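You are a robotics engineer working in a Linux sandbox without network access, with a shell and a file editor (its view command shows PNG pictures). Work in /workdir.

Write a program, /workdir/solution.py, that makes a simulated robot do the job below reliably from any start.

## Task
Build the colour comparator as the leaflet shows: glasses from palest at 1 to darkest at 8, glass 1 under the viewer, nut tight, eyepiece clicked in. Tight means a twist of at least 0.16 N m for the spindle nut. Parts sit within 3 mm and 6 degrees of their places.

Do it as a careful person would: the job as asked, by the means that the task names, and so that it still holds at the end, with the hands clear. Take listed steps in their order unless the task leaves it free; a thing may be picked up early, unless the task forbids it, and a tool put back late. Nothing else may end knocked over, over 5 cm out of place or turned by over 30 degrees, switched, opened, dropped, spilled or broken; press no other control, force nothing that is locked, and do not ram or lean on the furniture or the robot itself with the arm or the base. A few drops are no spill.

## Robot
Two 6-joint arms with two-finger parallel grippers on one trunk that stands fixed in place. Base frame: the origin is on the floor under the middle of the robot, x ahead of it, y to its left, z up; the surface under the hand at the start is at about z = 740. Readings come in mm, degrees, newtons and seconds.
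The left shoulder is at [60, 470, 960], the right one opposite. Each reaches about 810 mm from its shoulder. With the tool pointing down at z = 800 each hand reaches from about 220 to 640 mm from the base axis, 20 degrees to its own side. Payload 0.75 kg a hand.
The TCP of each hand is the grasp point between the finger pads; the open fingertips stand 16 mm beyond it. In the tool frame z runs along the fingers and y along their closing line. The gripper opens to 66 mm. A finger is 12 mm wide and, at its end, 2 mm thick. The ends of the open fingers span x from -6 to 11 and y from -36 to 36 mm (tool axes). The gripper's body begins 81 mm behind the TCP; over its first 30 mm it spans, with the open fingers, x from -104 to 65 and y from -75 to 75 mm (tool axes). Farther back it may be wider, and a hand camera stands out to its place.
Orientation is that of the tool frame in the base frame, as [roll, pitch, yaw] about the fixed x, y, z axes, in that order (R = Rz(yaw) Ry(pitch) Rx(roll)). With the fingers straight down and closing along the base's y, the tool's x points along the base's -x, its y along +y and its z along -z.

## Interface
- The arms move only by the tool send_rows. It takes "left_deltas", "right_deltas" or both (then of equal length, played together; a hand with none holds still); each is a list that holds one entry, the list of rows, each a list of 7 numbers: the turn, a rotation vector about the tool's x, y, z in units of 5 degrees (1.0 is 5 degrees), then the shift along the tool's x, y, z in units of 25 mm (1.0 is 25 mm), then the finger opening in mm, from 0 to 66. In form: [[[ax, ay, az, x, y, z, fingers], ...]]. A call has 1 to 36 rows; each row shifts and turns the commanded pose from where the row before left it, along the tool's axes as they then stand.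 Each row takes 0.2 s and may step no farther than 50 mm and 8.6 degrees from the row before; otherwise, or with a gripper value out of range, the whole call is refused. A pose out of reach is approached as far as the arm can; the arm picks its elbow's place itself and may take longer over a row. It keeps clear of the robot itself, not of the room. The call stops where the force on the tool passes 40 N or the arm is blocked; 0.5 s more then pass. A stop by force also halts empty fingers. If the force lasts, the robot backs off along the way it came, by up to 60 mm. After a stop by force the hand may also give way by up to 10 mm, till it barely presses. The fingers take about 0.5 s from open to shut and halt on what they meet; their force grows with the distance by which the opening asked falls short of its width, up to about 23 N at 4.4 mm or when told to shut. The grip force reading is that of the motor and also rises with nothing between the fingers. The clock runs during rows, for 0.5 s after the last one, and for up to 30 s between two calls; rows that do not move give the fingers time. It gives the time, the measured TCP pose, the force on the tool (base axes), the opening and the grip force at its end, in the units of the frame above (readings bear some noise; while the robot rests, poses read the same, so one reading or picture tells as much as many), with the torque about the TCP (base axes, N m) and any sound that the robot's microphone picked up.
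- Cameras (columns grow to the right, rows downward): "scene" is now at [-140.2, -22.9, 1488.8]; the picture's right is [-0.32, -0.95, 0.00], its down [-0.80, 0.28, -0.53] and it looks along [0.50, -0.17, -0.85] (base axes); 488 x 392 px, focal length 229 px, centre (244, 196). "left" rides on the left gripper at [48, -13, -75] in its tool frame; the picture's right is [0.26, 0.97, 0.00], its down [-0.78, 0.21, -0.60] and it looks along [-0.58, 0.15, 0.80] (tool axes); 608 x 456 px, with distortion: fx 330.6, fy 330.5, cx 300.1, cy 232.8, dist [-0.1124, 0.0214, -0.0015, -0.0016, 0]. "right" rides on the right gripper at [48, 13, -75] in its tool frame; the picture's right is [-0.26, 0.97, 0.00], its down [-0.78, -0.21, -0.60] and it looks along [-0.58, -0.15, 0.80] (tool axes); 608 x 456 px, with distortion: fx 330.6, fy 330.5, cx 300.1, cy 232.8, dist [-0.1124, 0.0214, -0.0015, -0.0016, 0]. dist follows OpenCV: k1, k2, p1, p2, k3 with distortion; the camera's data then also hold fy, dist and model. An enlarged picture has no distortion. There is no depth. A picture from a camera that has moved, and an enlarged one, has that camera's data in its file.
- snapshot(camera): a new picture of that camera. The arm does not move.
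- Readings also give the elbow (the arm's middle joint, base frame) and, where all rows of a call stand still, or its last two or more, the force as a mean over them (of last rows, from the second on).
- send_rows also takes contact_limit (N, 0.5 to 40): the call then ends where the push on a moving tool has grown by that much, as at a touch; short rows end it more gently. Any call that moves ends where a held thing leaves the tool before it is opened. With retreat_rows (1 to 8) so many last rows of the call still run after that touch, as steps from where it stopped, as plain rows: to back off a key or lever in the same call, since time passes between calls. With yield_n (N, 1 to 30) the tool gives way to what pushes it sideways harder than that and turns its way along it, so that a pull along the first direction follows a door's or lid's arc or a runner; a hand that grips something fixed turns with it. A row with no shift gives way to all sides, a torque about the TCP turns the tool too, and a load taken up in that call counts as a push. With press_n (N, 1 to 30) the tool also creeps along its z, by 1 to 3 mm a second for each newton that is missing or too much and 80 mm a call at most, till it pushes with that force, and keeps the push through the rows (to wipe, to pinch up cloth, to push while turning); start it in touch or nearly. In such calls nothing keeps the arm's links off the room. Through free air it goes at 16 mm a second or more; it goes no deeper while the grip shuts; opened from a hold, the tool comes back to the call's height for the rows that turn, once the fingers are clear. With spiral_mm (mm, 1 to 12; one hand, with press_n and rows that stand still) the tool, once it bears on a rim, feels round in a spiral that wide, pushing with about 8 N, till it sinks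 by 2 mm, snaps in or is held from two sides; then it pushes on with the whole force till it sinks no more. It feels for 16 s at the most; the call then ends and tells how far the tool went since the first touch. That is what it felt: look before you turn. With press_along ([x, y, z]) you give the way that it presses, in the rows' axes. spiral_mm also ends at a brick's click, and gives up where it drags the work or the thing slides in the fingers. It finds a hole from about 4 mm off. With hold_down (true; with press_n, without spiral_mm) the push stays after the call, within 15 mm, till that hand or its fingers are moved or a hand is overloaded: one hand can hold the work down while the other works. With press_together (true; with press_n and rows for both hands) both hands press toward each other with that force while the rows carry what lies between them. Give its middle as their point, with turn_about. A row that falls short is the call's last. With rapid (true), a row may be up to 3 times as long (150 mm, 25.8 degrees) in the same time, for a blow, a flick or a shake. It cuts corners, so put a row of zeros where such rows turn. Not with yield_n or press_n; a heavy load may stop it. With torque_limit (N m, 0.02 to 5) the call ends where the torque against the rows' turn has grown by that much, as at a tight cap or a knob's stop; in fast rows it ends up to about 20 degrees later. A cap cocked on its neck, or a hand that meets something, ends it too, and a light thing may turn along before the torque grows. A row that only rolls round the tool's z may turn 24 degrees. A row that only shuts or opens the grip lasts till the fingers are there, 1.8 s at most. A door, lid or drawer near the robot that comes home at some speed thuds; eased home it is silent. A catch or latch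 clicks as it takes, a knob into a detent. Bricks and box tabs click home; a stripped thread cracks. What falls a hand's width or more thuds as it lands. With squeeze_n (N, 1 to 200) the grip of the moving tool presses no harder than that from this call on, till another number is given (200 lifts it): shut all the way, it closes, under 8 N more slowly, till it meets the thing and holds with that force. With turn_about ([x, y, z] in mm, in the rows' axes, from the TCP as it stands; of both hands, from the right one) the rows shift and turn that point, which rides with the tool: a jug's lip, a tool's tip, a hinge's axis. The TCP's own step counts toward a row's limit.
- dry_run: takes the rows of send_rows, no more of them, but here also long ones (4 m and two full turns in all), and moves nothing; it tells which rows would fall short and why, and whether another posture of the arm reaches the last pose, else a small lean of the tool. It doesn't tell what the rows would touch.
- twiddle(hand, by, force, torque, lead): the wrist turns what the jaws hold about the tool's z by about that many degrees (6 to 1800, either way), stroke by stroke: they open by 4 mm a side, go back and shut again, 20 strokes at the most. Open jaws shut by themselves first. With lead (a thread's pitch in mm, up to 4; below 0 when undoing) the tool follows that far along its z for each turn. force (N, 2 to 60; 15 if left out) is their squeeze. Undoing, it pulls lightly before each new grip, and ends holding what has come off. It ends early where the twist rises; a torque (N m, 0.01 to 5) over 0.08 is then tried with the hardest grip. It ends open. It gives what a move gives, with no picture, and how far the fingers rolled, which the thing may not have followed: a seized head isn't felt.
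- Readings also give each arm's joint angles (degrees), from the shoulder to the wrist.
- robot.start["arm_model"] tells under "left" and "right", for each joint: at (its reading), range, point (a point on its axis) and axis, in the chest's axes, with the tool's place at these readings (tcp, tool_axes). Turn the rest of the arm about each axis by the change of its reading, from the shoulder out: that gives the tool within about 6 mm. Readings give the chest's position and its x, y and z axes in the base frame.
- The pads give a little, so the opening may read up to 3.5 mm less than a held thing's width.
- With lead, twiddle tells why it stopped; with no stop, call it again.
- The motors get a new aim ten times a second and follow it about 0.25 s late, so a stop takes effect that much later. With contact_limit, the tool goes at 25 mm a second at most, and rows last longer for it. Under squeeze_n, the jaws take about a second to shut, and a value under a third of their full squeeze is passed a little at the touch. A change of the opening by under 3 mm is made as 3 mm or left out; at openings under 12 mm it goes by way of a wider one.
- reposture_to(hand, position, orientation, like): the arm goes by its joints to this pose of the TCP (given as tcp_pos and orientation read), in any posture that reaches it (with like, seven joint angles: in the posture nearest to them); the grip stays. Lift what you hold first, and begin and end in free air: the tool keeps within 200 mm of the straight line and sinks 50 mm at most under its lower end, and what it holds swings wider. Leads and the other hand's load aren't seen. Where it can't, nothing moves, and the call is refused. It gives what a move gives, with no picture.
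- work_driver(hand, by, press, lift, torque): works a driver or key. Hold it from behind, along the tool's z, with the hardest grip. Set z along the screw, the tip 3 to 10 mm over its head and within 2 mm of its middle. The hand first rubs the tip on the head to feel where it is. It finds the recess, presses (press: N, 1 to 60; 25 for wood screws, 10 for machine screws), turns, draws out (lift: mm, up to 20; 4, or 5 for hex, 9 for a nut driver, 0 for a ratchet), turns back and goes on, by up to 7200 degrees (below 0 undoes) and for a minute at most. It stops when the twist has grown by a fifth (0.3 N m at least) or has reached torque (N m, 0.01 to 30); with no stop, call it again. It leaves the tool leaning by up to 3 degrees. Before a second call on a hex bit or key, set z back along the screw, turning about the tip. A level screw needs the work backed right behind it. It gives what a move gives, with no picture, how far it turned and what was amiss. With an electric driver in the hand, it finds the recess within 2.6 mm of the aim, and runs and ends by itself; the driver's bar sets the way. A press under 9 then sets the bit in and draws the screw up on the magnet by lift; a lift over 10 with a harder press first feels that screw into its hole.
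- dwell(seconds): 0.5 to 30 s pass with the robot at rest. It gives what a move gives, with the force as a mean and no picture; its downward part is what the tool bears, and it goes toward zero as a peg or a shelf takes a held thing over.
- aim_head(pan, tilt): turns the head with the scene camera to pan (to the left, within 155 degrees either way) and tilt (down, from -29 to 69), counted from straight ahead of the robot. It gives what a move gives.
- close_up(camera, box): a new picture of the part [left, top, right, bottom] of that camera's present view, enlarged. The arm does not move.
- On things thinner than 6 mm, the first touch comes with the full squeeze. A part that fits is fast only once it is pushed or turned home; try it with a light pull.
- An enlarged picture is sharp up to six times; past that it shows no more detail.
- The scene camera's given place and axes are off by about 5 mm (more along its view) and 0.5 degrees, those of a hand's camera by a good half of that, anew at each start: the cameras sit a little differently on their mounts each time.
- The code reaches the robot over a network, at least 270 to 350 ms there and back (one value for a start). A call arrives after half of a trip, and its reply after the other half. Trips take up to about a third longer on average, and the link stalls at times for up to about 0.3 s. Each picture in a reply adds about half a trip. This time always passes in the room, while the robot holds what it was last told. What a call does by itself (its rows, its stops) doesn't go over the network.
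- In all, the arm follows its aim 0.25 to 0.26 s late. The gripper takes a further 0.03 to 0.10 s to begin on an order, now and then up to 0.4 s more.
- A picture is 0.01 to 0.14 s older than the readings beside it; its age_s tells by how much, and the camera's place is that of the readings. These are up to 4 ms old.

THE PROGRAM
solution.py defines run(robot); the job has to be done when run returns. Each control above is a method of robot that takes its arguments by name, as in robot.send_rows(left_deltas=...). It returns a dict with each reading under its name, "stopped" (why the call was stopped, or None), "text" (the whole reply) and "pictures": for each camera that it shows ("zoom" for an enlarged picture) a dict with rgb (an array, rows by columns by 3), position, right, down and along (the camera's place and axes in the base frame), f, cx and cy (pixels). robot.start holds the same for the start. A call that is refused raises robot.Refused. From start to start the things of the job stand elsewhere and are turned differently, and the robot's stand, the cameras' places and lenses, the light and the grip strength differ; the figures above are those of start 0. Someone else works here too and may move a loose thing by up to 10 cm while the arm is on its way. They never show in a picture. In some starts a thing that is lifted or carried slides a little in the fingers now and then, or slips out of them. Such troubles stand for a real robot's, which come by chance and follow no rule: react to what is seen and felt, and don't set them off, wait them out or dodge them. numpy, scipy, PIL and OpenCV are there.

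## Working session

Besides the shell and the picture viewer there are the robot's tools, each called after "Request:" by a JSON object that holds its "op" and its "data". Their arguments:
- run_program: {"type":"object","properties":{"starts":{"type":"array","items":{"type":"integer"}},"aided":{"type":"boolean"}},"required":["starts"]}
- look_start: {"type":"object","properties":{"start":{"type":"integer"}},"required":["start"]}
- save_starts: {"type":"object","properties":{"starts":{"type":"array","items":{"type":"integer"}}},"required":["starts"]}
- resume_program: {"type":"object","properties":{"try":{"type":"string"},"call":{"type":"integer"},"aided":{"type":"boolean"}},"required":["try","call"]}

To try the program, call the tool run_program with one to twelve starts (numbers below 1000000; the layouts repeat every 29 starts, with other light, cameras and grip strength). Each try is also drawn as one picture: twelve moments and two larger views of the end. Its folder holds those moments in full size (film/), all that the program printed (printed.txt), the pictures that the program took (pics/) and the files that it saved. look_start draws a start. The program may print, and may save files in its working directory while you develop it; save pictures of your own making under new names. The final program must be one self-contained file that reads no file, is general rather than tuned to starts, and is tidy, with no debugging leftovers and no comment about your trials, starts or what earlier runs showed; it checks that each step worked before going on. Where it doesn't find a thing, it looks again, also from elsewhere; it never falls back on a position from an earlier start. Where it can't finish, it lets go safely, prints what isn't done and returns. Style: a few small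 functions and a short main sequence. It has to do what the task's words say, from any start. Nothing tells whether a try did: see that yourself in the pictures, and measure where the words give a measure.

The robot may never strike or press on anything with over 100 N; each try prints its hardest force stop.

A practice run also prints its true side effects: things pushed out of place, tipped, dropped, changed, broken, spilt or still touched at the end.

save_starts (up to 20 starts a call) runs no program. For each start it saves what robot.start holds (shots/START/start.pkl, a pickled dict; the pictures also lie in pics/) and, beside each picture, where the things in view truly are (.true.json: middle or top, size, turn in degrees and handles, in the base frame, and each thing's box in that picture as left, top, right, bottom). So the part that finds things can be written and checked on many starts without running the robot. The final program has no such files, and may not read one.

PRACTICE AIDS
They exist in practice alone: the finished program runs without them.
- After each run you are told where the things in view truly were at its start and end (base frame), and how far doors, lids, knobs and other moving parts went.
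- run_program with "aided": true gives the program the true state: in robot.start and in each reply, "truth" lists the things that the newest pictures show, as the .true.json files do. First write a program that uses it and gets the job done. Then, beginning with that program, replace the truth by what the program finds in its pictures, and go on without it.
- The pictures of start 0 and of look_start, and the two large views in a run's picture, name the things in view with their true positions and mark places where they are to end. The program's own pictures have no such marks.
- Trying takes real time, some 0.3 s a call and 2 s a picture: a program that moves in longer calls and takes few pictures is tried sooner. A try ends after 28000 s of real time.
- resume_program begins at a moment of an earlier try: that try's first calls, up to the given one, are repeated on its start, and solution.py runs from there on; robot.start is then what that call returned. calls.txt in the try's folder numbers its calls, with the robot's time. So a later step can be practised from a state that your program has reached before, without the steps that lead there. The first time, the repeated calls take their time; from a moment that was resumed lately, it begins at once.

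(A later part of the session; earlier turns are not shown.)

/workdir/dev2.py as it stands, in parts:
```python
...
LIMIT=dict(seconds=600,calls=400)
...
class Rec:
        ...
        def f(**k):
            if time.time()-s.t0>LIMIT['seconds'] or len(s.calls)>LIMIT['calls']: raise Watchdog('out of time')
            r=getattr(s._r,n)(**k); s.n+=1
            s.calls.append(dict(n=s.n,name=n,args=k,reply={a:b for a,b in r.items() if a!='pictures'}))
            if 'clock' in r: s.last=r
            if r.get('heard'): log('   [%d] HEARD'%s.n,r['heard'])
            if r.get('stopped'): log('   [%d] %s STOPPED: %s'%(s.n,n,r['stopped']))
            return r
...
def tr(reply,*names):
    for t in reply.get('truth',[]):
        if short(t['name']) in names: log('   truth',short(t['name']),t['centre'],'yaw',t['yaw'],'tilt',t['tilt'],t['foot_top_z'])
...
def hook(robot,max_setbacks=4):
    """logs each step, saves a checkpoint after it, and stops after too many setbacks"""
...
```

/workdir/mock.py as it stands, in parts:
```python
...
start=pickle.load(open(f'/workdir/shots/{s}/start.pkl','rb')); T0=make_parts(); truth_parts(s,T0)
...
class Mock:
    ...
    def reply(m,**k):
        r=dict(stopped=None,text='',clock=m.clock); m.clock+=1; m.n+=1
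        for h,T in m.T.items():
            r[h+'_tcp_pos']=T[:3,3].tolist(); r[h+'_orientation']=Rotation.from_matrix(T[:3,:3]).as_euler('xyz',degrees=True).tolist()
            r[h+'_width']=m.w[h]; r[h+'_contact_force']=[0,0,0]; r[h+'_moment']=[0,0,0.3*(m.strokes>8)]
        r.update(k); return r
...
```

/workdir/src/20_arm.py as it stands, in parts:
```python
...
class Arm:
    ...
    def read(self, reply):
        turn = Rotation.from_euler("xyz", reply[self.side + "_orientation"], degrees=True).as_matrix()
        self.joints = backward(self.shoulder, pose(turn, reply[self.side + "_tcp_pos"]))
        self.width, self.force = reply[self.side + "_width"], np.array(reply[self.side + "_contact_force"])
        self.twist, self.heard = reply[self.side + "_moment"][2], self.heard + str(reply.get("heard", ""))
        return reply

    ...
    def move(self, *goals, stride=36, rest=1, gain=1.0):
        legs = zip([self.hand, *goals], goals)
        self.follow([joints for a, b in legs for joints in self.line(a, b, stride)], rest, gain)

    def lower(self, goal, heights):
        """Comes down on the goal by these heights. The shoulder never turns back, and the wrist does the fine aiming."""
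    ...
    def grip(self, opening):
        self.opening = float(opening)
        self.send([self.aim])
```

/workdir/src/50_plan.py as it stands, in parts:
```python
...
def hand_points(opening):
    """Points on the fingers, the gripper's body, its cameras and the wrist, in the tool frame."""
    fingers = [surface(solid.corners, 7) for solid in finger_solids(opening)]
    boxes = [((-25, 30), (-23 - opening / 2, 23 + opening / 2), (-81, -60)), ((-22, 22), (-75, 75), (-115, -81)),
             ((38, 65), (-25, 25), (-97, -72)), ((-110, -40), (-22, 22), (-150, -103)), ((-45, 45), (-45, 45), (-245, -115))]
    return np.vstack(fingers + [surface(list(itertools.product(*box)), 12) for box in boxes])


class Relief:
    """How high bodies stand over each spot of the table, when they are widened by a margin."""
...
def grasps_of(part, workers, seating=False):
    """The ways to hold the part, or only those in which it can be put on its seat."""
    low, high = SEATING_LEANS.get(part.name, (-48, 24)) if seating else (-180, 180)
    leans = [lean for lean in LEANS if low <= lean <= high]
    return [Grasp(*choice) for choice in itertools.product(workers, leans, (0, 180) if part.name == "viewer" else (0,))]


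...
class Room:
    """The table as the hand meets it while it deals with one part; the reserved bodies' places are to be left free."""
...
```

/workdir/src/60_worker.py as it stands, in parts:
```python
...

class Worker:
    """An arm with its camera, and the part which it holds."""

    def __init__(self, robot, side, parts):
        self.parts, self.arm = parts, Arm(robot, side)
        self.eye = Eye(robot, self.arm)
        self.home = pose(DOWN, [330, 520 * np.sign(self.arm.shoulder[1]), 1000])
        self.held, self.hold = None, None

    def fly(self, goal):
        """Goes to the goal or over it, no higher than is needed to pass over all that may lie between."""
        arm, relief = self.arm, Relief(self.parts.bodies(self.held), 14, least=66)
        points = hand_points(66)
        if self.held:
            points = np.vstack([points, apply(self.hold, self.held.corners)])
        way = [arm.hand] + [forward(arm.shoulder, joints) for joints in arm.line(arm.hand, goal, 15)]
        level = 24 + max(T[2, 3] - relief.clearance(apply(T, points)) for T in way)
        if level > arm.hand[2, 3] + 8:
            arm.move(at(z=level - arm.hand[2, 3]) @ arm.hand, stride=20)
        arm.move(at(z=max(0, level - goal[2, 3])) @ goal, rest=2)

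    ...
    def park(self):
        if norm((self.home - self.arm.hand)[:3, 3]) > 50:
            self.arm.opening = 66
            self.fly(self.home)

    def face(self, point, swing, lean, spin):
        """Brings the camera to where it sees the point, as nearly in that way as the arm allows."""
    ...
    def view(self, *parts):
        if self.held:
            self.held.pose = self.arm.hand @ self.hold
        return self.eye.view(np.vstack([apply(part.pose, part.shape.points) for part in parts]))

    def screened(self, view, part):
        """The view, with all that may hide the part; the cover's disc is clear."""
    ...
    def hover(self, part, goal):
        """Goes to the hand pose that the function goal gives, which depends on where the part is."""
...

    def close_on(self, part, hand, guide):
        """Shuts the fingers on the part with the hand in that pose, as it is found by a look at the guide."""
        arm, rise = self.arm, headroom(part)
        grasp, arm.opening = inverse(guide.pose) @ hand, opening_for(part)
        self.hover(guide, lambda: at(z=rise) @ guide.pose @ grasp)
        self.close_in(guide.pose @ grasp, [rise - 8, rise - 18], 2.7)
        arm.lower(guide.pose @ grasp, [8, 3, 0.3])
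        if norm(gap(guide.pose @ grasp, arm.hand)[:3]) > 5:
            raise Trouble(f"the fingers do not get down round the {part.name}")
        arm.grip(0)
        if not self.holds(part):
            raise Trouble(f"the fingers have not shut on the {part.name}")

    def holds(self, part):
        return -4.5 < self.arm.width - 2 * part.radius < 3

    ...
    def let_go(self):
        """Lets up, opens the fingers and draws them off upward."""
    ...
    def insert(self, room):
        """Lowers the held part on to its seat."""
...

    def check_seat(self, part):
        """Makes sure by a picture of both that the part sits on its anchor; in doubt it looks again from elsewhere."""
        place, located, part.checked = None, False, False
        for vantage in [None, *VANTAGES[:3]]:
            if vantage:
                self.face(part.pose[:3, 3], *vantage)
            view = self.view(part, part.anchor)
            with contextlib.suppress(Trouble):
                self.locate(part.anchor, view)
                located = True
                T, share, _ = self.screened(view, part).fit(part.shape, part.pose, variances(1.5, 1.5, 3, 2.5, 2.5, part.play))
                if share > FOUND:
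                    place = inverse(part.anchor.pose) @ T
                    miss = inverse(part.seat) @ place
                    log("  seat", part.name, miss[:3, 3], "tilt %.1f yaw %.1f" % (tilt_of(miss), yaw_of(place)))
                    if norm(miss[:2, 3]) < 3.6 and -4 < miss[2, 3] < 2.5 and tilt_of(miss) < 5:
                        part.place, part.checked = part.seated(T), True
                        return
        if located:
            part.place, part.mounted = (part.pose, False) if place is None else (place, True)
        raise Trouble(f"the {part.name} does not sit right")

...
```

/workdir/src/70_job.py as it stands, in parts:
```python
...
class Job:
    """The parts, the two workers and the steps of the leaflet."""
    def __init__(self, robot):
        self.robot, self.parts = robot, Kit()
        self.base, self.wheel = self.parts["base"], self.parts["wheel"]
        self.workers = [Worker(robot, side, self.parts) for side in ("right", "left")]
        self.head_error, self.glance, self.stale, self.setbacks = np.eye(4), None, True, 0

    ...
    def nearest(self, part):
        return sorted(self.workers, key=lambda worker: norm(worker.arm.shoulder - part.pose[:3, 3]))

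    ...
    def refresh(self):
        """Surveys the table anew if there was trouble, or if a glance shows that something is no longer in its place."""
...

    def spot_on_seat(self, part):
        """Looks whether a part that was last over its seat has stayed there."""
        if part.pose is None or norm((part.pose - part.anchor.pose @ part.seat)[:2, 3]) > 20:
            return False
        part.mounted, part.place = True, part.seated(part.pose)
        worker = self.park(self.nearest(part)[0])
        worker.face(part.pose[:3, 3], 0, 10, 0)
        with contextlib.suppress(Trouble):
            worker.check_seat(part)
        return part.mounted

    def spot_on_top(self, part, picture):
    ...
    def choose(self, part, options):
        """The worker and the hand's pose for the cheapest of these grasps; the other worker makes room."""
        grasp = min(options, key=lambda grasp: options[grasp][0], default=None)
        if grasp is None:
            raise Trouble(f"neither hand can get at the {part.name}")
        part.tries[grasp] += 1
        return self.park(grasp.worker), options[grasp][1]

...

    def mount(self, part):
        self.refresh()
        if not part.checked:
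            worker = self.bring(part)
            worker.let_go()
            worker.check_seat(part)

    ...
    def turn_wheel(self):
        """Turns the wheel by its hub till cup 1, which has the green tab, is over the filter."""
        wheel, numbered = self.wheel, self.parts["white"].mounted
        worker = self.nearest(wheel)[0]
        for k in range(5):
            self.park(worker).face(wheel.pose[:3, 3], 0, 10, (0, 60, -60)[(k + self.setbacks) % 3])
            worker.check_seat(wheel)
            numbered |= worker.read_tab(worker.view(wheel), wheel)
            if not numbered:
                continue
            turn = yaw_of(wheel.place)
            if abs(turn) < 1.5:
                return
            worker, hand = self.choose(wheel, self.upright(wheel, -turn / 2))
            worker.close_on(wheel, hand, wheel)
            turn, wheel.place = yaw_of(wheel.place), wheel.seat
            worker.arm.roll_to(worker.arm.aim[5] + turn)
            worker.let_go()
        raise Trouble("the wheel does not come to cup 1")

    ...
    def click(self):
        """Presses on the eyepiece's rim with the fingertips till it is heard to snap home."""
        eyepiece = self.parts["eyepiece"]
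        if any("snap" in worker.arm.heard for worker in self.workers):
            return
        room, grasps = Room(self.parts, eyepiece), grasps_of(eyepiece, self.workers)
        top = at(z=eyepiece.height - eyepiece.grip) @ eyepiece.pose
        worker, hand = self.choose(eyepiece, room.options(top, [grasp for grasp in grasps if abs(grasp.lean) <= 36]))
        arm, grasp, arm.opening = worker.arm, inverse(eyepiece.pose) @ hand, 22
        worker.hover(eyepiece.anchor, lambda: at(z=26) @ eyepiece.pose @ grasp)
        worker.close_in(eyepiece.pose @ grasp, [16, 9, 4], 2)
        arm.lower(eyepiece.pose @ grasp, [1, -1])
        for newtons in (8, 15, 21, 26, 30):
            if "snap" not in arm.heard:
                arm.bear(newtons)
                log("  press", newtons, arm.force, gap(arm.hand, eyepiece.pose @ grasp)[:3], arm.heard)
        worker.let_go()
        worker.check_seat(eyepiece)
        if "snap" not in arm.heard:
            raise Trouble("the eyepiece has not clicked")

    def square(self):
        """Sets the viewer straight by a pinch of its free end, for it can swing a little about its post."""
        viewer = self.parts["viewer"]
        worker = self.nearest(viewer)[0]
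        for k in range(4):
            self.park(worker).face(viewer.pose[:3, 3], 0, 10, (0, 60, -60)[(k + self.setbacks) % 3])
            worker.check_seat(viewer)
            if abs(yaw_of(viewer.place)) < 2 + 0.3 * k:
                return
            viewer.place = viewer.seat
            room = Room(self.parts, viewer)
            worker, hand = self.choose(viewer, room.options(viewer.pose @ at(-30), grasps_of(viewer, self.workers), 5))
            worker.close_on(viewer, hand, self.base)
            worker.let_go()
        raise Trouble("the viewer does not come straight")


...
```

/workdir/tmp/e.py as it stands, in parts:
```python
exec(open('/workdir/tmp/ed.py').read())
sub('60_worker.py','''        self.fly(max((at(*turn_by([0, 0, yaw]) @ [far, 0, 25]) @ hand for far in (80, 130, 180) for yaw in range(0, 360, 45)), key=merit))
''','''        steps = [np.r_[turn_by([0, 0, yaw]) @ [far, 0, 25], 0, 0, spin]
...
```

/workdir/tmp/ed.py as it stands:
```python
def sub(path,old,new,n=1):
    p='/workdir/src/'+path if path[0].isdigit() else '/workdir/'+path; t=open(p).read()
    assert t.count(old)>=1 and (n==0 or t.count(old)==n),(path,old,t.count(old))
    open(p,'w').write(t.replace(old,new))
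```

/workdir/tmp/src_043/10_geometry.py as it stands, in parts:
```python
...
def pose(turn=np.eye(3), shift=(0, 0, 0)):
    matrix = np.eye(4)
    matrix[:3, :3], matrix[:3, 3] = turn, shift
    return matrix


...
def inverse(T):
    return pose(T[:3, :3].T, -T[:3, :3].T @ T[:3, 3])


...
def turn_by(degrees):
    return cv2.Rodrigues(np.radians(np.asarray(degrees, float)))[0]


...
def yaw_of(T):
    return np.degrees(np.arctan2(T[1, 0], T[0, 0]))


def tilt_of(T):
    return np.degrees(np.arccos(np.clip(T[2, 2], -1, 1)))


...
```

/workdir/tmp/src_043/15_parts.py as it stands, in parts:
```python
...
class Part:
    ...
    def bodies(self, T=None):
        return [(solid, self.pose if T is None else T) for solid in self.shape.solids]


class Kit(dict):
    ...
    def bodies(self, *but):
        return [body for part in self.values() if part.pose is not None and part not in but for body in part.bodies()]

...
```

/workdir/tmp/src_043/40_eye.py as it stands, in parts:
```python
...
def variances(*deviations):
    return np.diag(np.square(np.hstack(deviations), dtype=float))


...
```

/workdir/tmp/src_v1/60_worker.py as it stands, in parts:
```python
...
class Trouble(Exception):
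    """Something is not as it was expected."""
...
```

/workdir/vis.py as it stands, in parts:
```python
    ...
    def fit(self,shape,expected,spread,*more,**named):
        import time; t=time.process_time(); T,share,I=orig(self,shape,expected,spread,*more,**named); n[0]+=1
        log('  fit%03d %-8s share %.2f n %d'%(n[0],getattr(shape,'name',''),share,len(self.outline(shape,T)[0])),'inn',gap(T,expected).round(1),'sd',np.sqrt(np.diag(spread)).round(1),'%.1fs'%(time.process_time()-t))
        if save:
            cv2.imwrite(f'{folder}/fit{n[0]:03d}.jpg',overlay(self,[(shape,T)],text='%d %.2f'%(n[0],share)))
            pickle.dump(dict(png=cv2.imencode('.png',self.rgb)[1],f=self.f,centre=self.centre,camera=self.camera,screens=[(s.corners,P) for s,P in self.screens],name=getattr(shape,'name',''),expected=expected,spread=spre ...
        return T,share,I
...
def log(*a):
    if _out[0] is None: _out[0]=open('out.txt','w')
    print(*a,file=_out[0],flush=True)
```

View /workdir/tmp/m.png

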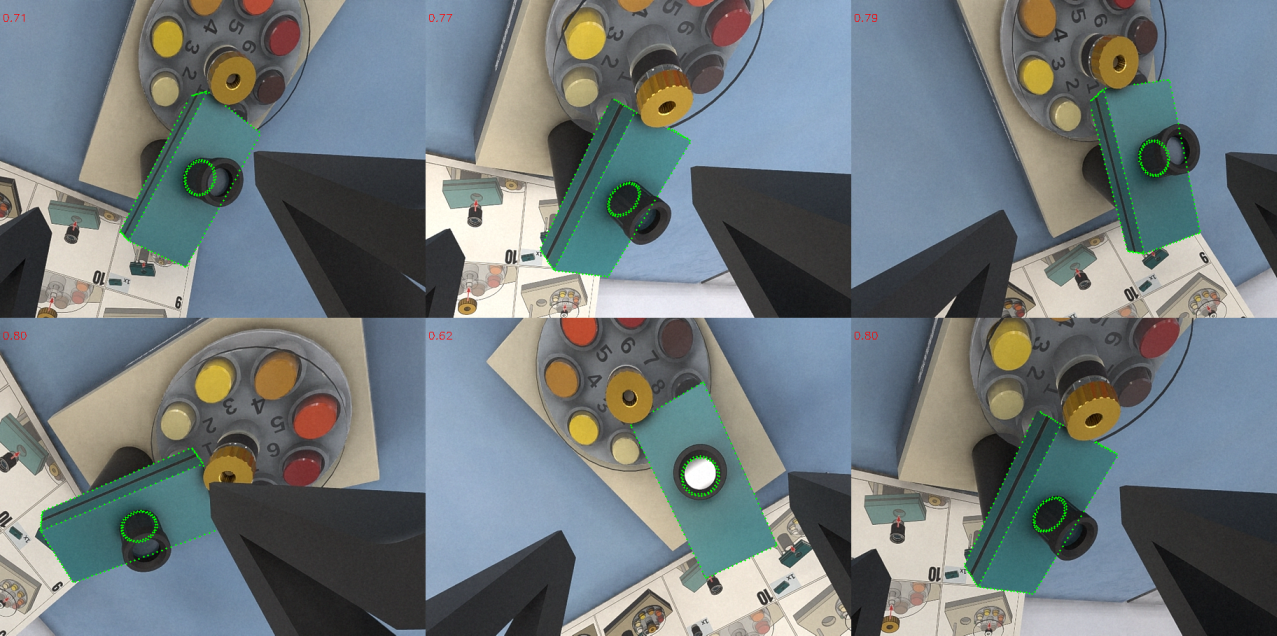

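```bash
cd /workdir && cp -r src tmp/src_044 && cat > tmp/a.py <<'E'
exec(open('/workdir/tmp/ed.py').read())
sub('60_worker.py','''        arm, relief = self.arm, Relief(self.parts.bodies(self.held), 14, least=66)
        points = hand_points(66)
''','''        riders = [part for part in self.parts.values() if part.mounted and part.anchor is self.held]
        arm, relief, points = self.arm, Relief(self.parts.bodies(self.held, *riders), 14, least=66), hand_points(66)
''')
sub('60_worker.py','''    def close_on(self, part, hand, guide):
        """Shuts the fingers on the part with the hand in that pose, as it is found by a look at the guide."""''',
'''    def close_on(self, part, hand, guide, width=0):
        """Shuts the fingers to that width on the part, with the hand in that pose as it is found by a look at the guide."""''')
sub('60_worker.py','''        arm.grip(0)
        if not self.holds(part):
            raise Trouble(f"the fingers have not shut on the {part.name}")''','''        arm.grip(width)
        if not self.holds(part):
            raise Trouble(f"the fingers have not shut on the {part.name}")''')
sub('60_worker.py','''    def check_seat(self, part):
        """Makes sure by a picture of both that the part sits on its anchor; in doubt it looks again from elsewhere."""
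        place, located, part.checked = None, False, False
''','''    def check_seat(self, part):
        """Makes sure by a picture of both that the part sits on its anchor; in doubt it looks again from elsewhere."""
        place, located, part.checked = None, False, False
        aside, tilt = (5.5, 3.5) if part.name == "viewer" else (3.6, 5)
''')
sub('60_worker.py','''                T, share, _ = self.screened(view, part).fit(part.shape, part.pose, variances(1.5, 1.5, 3, 2.5, 2.5, part.play))
''','''                T, share, _ = fit_seated(self.screened(view, part), part)
''')
sub('60_worker.py','''norm(miss[:2, 3]) < 3.6 and -4 < miss[2, 3] < 2.5 and tilt_of(miss) < 5:''','''norm(miss[:2, 3]) < aside and -4 < miss[2, 3] < 2.5 and tilt_of(miss) < tilt:''')
sub('60_worker.py','''

class Worker:''','''

def fit_seated(view, part):
    """Fits a part where it should sit; a viewer that is not clearly there may have tipped over the shield's rim."""
    fits = [view.fit(part.shape, part.pose, variances(1.5, 1.5, 3, 2.5, 2.5, part.play))]
    if part.name == "viewer" and fits[0][1] < 0.65:
        tipped = [part.anchor.pose @ part.seat @ pose(turn_by([0, -tip, 0]), [-tip / 5, 0, 0]) for tip in (0, 15, 30)]
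        fits += [view.fit(part.shape, T, variances(6, 5, 4, 3, 5, 5)) for T in tipped]
    return max(fits, key=lambda fit: fit[1])


class Worker:''')
sub('70_job.py','''        worker = self.park(self.nearest(part)[0])
        worker.face(part.pose[:3, 3], 0, 10, 0)
        with contextlib.suppress(Trouble):
            worker.check_seat(part)
        return part.mounted
''','''        with contextlib.suppress(Trouble):
            self.inspect(part)
        return part.mounted
''')
sub('70_job.py','''    def spot_on_seat(self, part):''','''    def inspect(self, part, look=0):
        """Has the nearest worker check from above that the part sits right, each look with another spin; gives that worker."""
        worker = self.park(self.nearest(part)[0])
        worker.face(part.pose[:3, 3], 0, 10, (0, 60, -60)[(look + self.setbacks) % 3])
        worker.check_seat(part)
        return worker

    def spot_on_seat(self, part):''')
sub('70_job.py','''    def mount(self, part):
        self.refresh()
''','''    def keep_viewer(self):
        """Looks after trouble whether the viewer is still on its post, and puts it back if it is not."""
        if self.stale and self.viewer.checked:
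            with contextlib.suppress(Trouble):
                self.inspect(self.viewer)
        if not self.viewer.checked:
            self.mount(self.viewer)

    def mount(self, part):
        if part.anchor is self.viewer:
            self.keep_viewer()
        self.refresh()
''')
sub('70_job.py','''        self.base, self.wheel = self.parts["base"], self.parts["wheel"]''','''        self.base, self.wheel, self.viewer = (self.parts[name] for name in ("base", "wheel", "viewer"))''')
sub('70_job.py','''        worker = self.nearest(wheel)[0]
        for k in range(5):
            self.park(worker).face(wheel.pose[:3, 3], 0, 10, (0, 60, -60)[(k + self.setbacks) % 3])
            worker.check_seat(wheel)
''','''        for look in range(5):
            worker = self.inspect(wheel, look)
''')
sub('70_job.py','''            return
        room, grasps = Room(self.parts, eyepiece), grasps_of(eyepiece, self.workers)
''','''            return
        if self.stale:
            self.mount(eyepiece)
        room, grasps = Room(self.parts, eyepiece), grasps_of(eyepiece, self.workers)
''')
sub('70_job.py','''        """Sets the viewer straight by a pinch of its free end, for it can swing a little about its post."""
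        viewer = self.parts["viewer"]
        worker = self.nearest(viewer)[0]
        for k in range(4):
            self.park(worker).face(viewer.pose[:3, 3], 0, 10, (0, 60, -60)[(k + self.setbacks) % 3])
            worker.check_seat(viewer)
            if abs(yaw_of(viewer.place)) < 2 + 0.3 * k:
                return
            viewer.place = viewer.seat
            room = Room(self.parts, viewer)
            worker, hand = self.choose(viewer, room.options(viewer.pose @ at(-30), grasps_of(viewer, self.workers), 5))
            worker.close_on(viewer, hand, self.base)
            worker.let_go()
        raise Trouble("the viewer does not come straight")
''','''        """Sets the viewer straight, for it can swing a little about its post."""
        self.keep_viewer()
        for look in range(4):
            self.inspect(self.viewer, look)
            if abs(yaw_of(self.viewer.place)) < 2 + 0.3 * look:
                return
            self.nudge(self.viewer)
        raise Trouble("the viewer does not come straight")

    def nudge(self, viewer):
        """Brings the viewer's free end to the middle between the fingers, without a squeeze that could tip it."""
        viewer.place = viewer.seat
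        options = Room(self.parts, viewer).options(viewer.pose @ at(-30, 0, -6), grasps_of(viewer, self.workers), 5)
        worker, hand = self.choose(viewer, options)
        worker.close_on(viewer, hand, self.base, width=2 * viewer.radius - 1)
        worker.let_go()
''')
E
python - < tmp/a.py && cat > exp_tip.py <<'E'
"""after the whole job: forced nudges of the viewer, then it is tipped on purpose and has to be put back"""
import sys; sys.path.insert(0,'/workdir')
import dev2, vis
from vis import *
dev2.LIMIT.update(seconds=3100,calls=1500)
@dev2.dev
def run(robot):
    rng=np.random.default_rng(int(abs(sum(robot.start['left_tcp_pos'])+sum(robot.start['right_tcp_pos']))*10))
    square=Job.square; stage=[0]
    def show(): dev2.tr(robot.dwell(seconds=0.5),'base','viewer','eyepiece')
    def testing(self):
        square(self); v=self.viewer; show()
        if stage[0]==0:
            stage[0]=1; log('NORMAL JOB DONE',robot.n)
            for k in range(2):
                log('NUDGE',k); self.nudge(v); self.inspect(v,k); show()
        if stage[0]==1:
            stage[0]=2; deep=rng.choice([12,20,28]); log('TIP',deep)
            w,hand=self.choose(v,Room(self.parts,v).options(v.pose@at(-44,0,15),grasps_of(v,self.workers),5))
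            grasp=inverse(self.base.pose)@hand; w.arm.opening=22
            w.hover(self.base,lambda: at(z=26)@self.base.pose@grasp)
            w.arm.lower(self.base.pose@grasp,[16,9,4,0,-deep/2,-deep]); w.arm.move(at(z=60)@w.arm.hand,stride=15)
            raise Trouble('test tip')
    Job.square=testing
    dev2.hook(robot,11); vis.run(robot)
E
cat mock.py | head -60; (timeout 500 python mock.py 3 0.02 2>&1 | tail -15) 
```

```text
"""offline smoke test: ideal arms, fits that always agree; usage: mock.py start [chance of a random stop per call]"""
import sys; sys.path.insert(0,'/workdir')
from dev2 import *
import vis,inspect
s=int(sys.argv[1]); chance=float(sys.argv[2]) if sys.argv[2:] else 0; rng=np.random.default_rng(s)
start=pickle.load(open(f'/workdir/shots/{s}/start.pkl','rb')); T0=make_parts(); truth_parts(s,T0)
mos,tru=pickle.load(open(f'/workdir/tmp/mos{min(s,11)}.pkl','rb'))[:2]
if s<12:
    for n,t in tru.items(): T0[n].pose=true_pose(t,T0[n])
class Mock:
    class Refused(Exception): pass
    def __init__(m):
        m.start=start; m.T={h:readpose(start,h) for h in('left','right')}; m.w=dict(left=66,right=66); m.clock=0; m.strokes=0; m.n=0
    def reply(m,**k):
        r=dict(stopped=None,text='',clock=m.clock); m.clock+=1; m.n+=1
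        for h,T in m.T.items():
            r[h+'_tcp_pos']=T[:3,3].tolist(); r[h+'_orientation']=Rotation.from_matrix(T[:3,:3]).as_euler('xyz',degrees=True).tolist()
            r[h+'_width']=m.w[h]; r[h+'_contact_force']=[0,0,0]; r[h+'_moment']=[0,0,0.3*(m.strokes>8)]
        r.update(k); return r
    def send_rows(m,**k):
        h='left' if 'left_deltas' in k else 'right'; rows=k[h+'_deltas'][0]; json.dumps(k); assert 1<=len(rows)<=36
        for r in rows:
            assert norm(r[:3])*5<=8.6 and norm(r[3:6])*25<=50 and 0<=r[6]<=66,r
            m.T[h]=m.T[h]@pose(turn_by(np.array(r[:3])*5),np.array(r[3:6])*25); m.clock+=.2
        frames={f.function:f.frame.f_locals for f in inspect.stack(0)}
        if 'start_thread' in frames and 'move' in frames: m.T[h]=at(z=-10)@m.T[h]
        if r[6]>0: m.w[h]=r[6]
        elif 'close_on' in frames: m.w[h]=2*frames['close_on']['part'].radius-1
        elif 'tighten' in frames: m.w[h]=27
        m.strokes+='torque_limit' in k
        if rng.random()<chance: return m.reply(stopped='a random stop')
        return m.reply(**({'heard':'snap'} if 'click' in frames and 'bear' in frames else {}))
    def aim_head(m,**k): return m.reply()
    def snapshot(m,camera): return m.reply(pictures={camera:start['pictures'][camera]})
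    def close_up(m,camera,box):
        json.dumps(box); p=dict(start['pictures'][camera])
        if camera!='scene':
            C=m.T[camera]@inverse(readpose(start,camera))@camera_pose(p); p.update(position=C[:3,3],right=C[:3,0],down=C[:3,1],along=C[:3,2])
        return m.reply(pictures={'zoom':p})
vis.SAG=vis.SAG*0; vis.FRICTION=vis.FRICTION*0; vis.STIFFNESS=vis.STIFFNESS*np.inf
View.fit=lambda v,shape,T,spread:(T,1.0,np.eye(6))
_c=Arm.caught; Arm.caught=lambda a: _c(a) or True
vis.overview=lambda robot: mos
vis.turned_over=lambda v,p: False
Survey.find=lambda v,part,*a: (part.level() or part.pose) if part.pose is not None else T0[part.name].pose
cups=[3]; vis.tabbed_cup=lambda v,w: cups.pop() if cups else 0
lines=[]; vis.log=lambda *a: lines.append(' '.join(map(str,a)))
m=Mock(); vis.run(m); print(s,'calls',m.n,'clock %.0f'%m.clock,'cpu %.0f'%time.process_time()); open(f"/workdir/tmp/mock{s}.txt","w").write('\n'.join(lines))
Trouble: a random stop.
Trouble: a random stop.
Trouble: a random stop.
Trouble: a random stop.
Trouble: a random stop.
Trouble: a random stop.
Trouble: a random stop.
Trouble: a random stop.
Trouble: a random stop.
Trouble: a random stop.
Trouble: a random stop.
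Trouble: a random stop.
Trouble: a random stop.
The colour comparator is built.
3 calls 999 clock 1813 cpu 26
```

```bash
mkdir -p /workdir/tmp/mk && cd /workdir/tmp/mk && cat > ../a.py <<'E'
import sys; sys.argv=['mock','4']
t=open('/workdir/mock.py').read().rsplit('lines=[]',1)[0]; exec(t)
import dev2
dev2.trace_fits=lambda **k:None
Mock.dwell=lambda m,**k: m.reply()
import exp_tip
state=[0]
def fs(view,part):
    names=[f.function for f in inspect.stack(0)]
    if part.name=='viewer' and 'keep_viewer' in names and 'mount' not in names[:names.index('keep_viewer')]:
        return part.anchor.pose@part.seat@pose(turn_by([0,-30,0]),[-6,4,-1]),0.9,None
    return part.pose,1,None
vis.fit_seated=fs
m=Mock(); exp_tip.run(m)
E
timeout 500 python - < ../a.py; sed -n '/STEP square/,$p' out.txt | grep -v lower | cut -c1-160 | head -50; rm -f state_* calls.pkl
```

```text
Trouble: test tip.
The colour comparator is built.
```

```bash
cd /workdir/tmp/mk && ls; sed -i 's/^m=Mock(); exp_tip.run(m)/lines=[]; vis.log=dev2.log=exp_tip.log=lambda *a: lines.append(" ".join(map(str,a))); m=Mock(); exp_tip.run(m); k=[i for i,l in enumerate(lines) if "STEP square" in l][0]; print("\\n".join(l[:150] for l in lines[k:] if "lower" not in l))/' ../a.py && timeout 500 python - < ../a.py | head -50; rm -f state_* calls.pkl
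```

```text
out.txt
Trouble: test tip.
The colour comparator is built.Traceback (most recent call last):
  File "<stdin>", line 14, in <module>
IndexError: list index out of range
```

```bash
cd /workdir/tmp/mk && sed -n '/STEP testing/,$p' out.txt | head -3; sed -i 's/STEP square/STEP testing/' ../a.py && timeout 500 python - < ../a.py | head -50; rm -f state_* calls.pkl
```

```text
STEP testing clock 1222.8000000000675 call 643 real 13 cpu 14
  seat viewer [0. 0. 0.] tilt 0.0 yaw 0.0
NORMAL JOB DONE 646
Trouble: test tip.
The colour comparator is built.
STEP testing clock 1222.8000000000675 call 643 real 13 cpu 14
  seat viewer [0. 0. 0.] tilt 0.0 yaw 0.0
NORMAL JOB DONE 646
NUDGE 0
  seat viewer [0. 0. 0.] tilt 0.0 yaw 0.0
NUDGE 1
  seat viewer [0. 0. 0.] tilt 0.0 yaw 0.0
TIP 12
TROUBLE test tip
  seat viewer [-6.  4. -1.] tilt 30.0 yaw 0.0
  seat viewer [-6.  4. -1.] tilt 30.0 yaw 0.0
  seat viewer [-6.  4. -1.] tilt 30.0 yaw 0.0
  seat viewer [-6.  4. -1.] tilt 30.0 yaw 0.0
  route viewer right (24, 180) cost 0.1 + 0.6 None
  seat viewer [0. 0. 0.] tilt 0.0 yaw 0.0
  seat viewer [0. 0. 0.] tilt 0.0 yaw 0.0
CHECKPOINT testing call 734
STEP withdraw clock 1385.8000000000839 call 734 real 15 cpu 15
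STEP withdraw clock 1390.4000000000847 call 735 real 15 cpu 15
```

```bash
cd /workdir && cat > solution.py <<'E'
import sys; sys.path.insert(0,'/workdir')
from exp_tip import run
E
```

```text
(no output)
```

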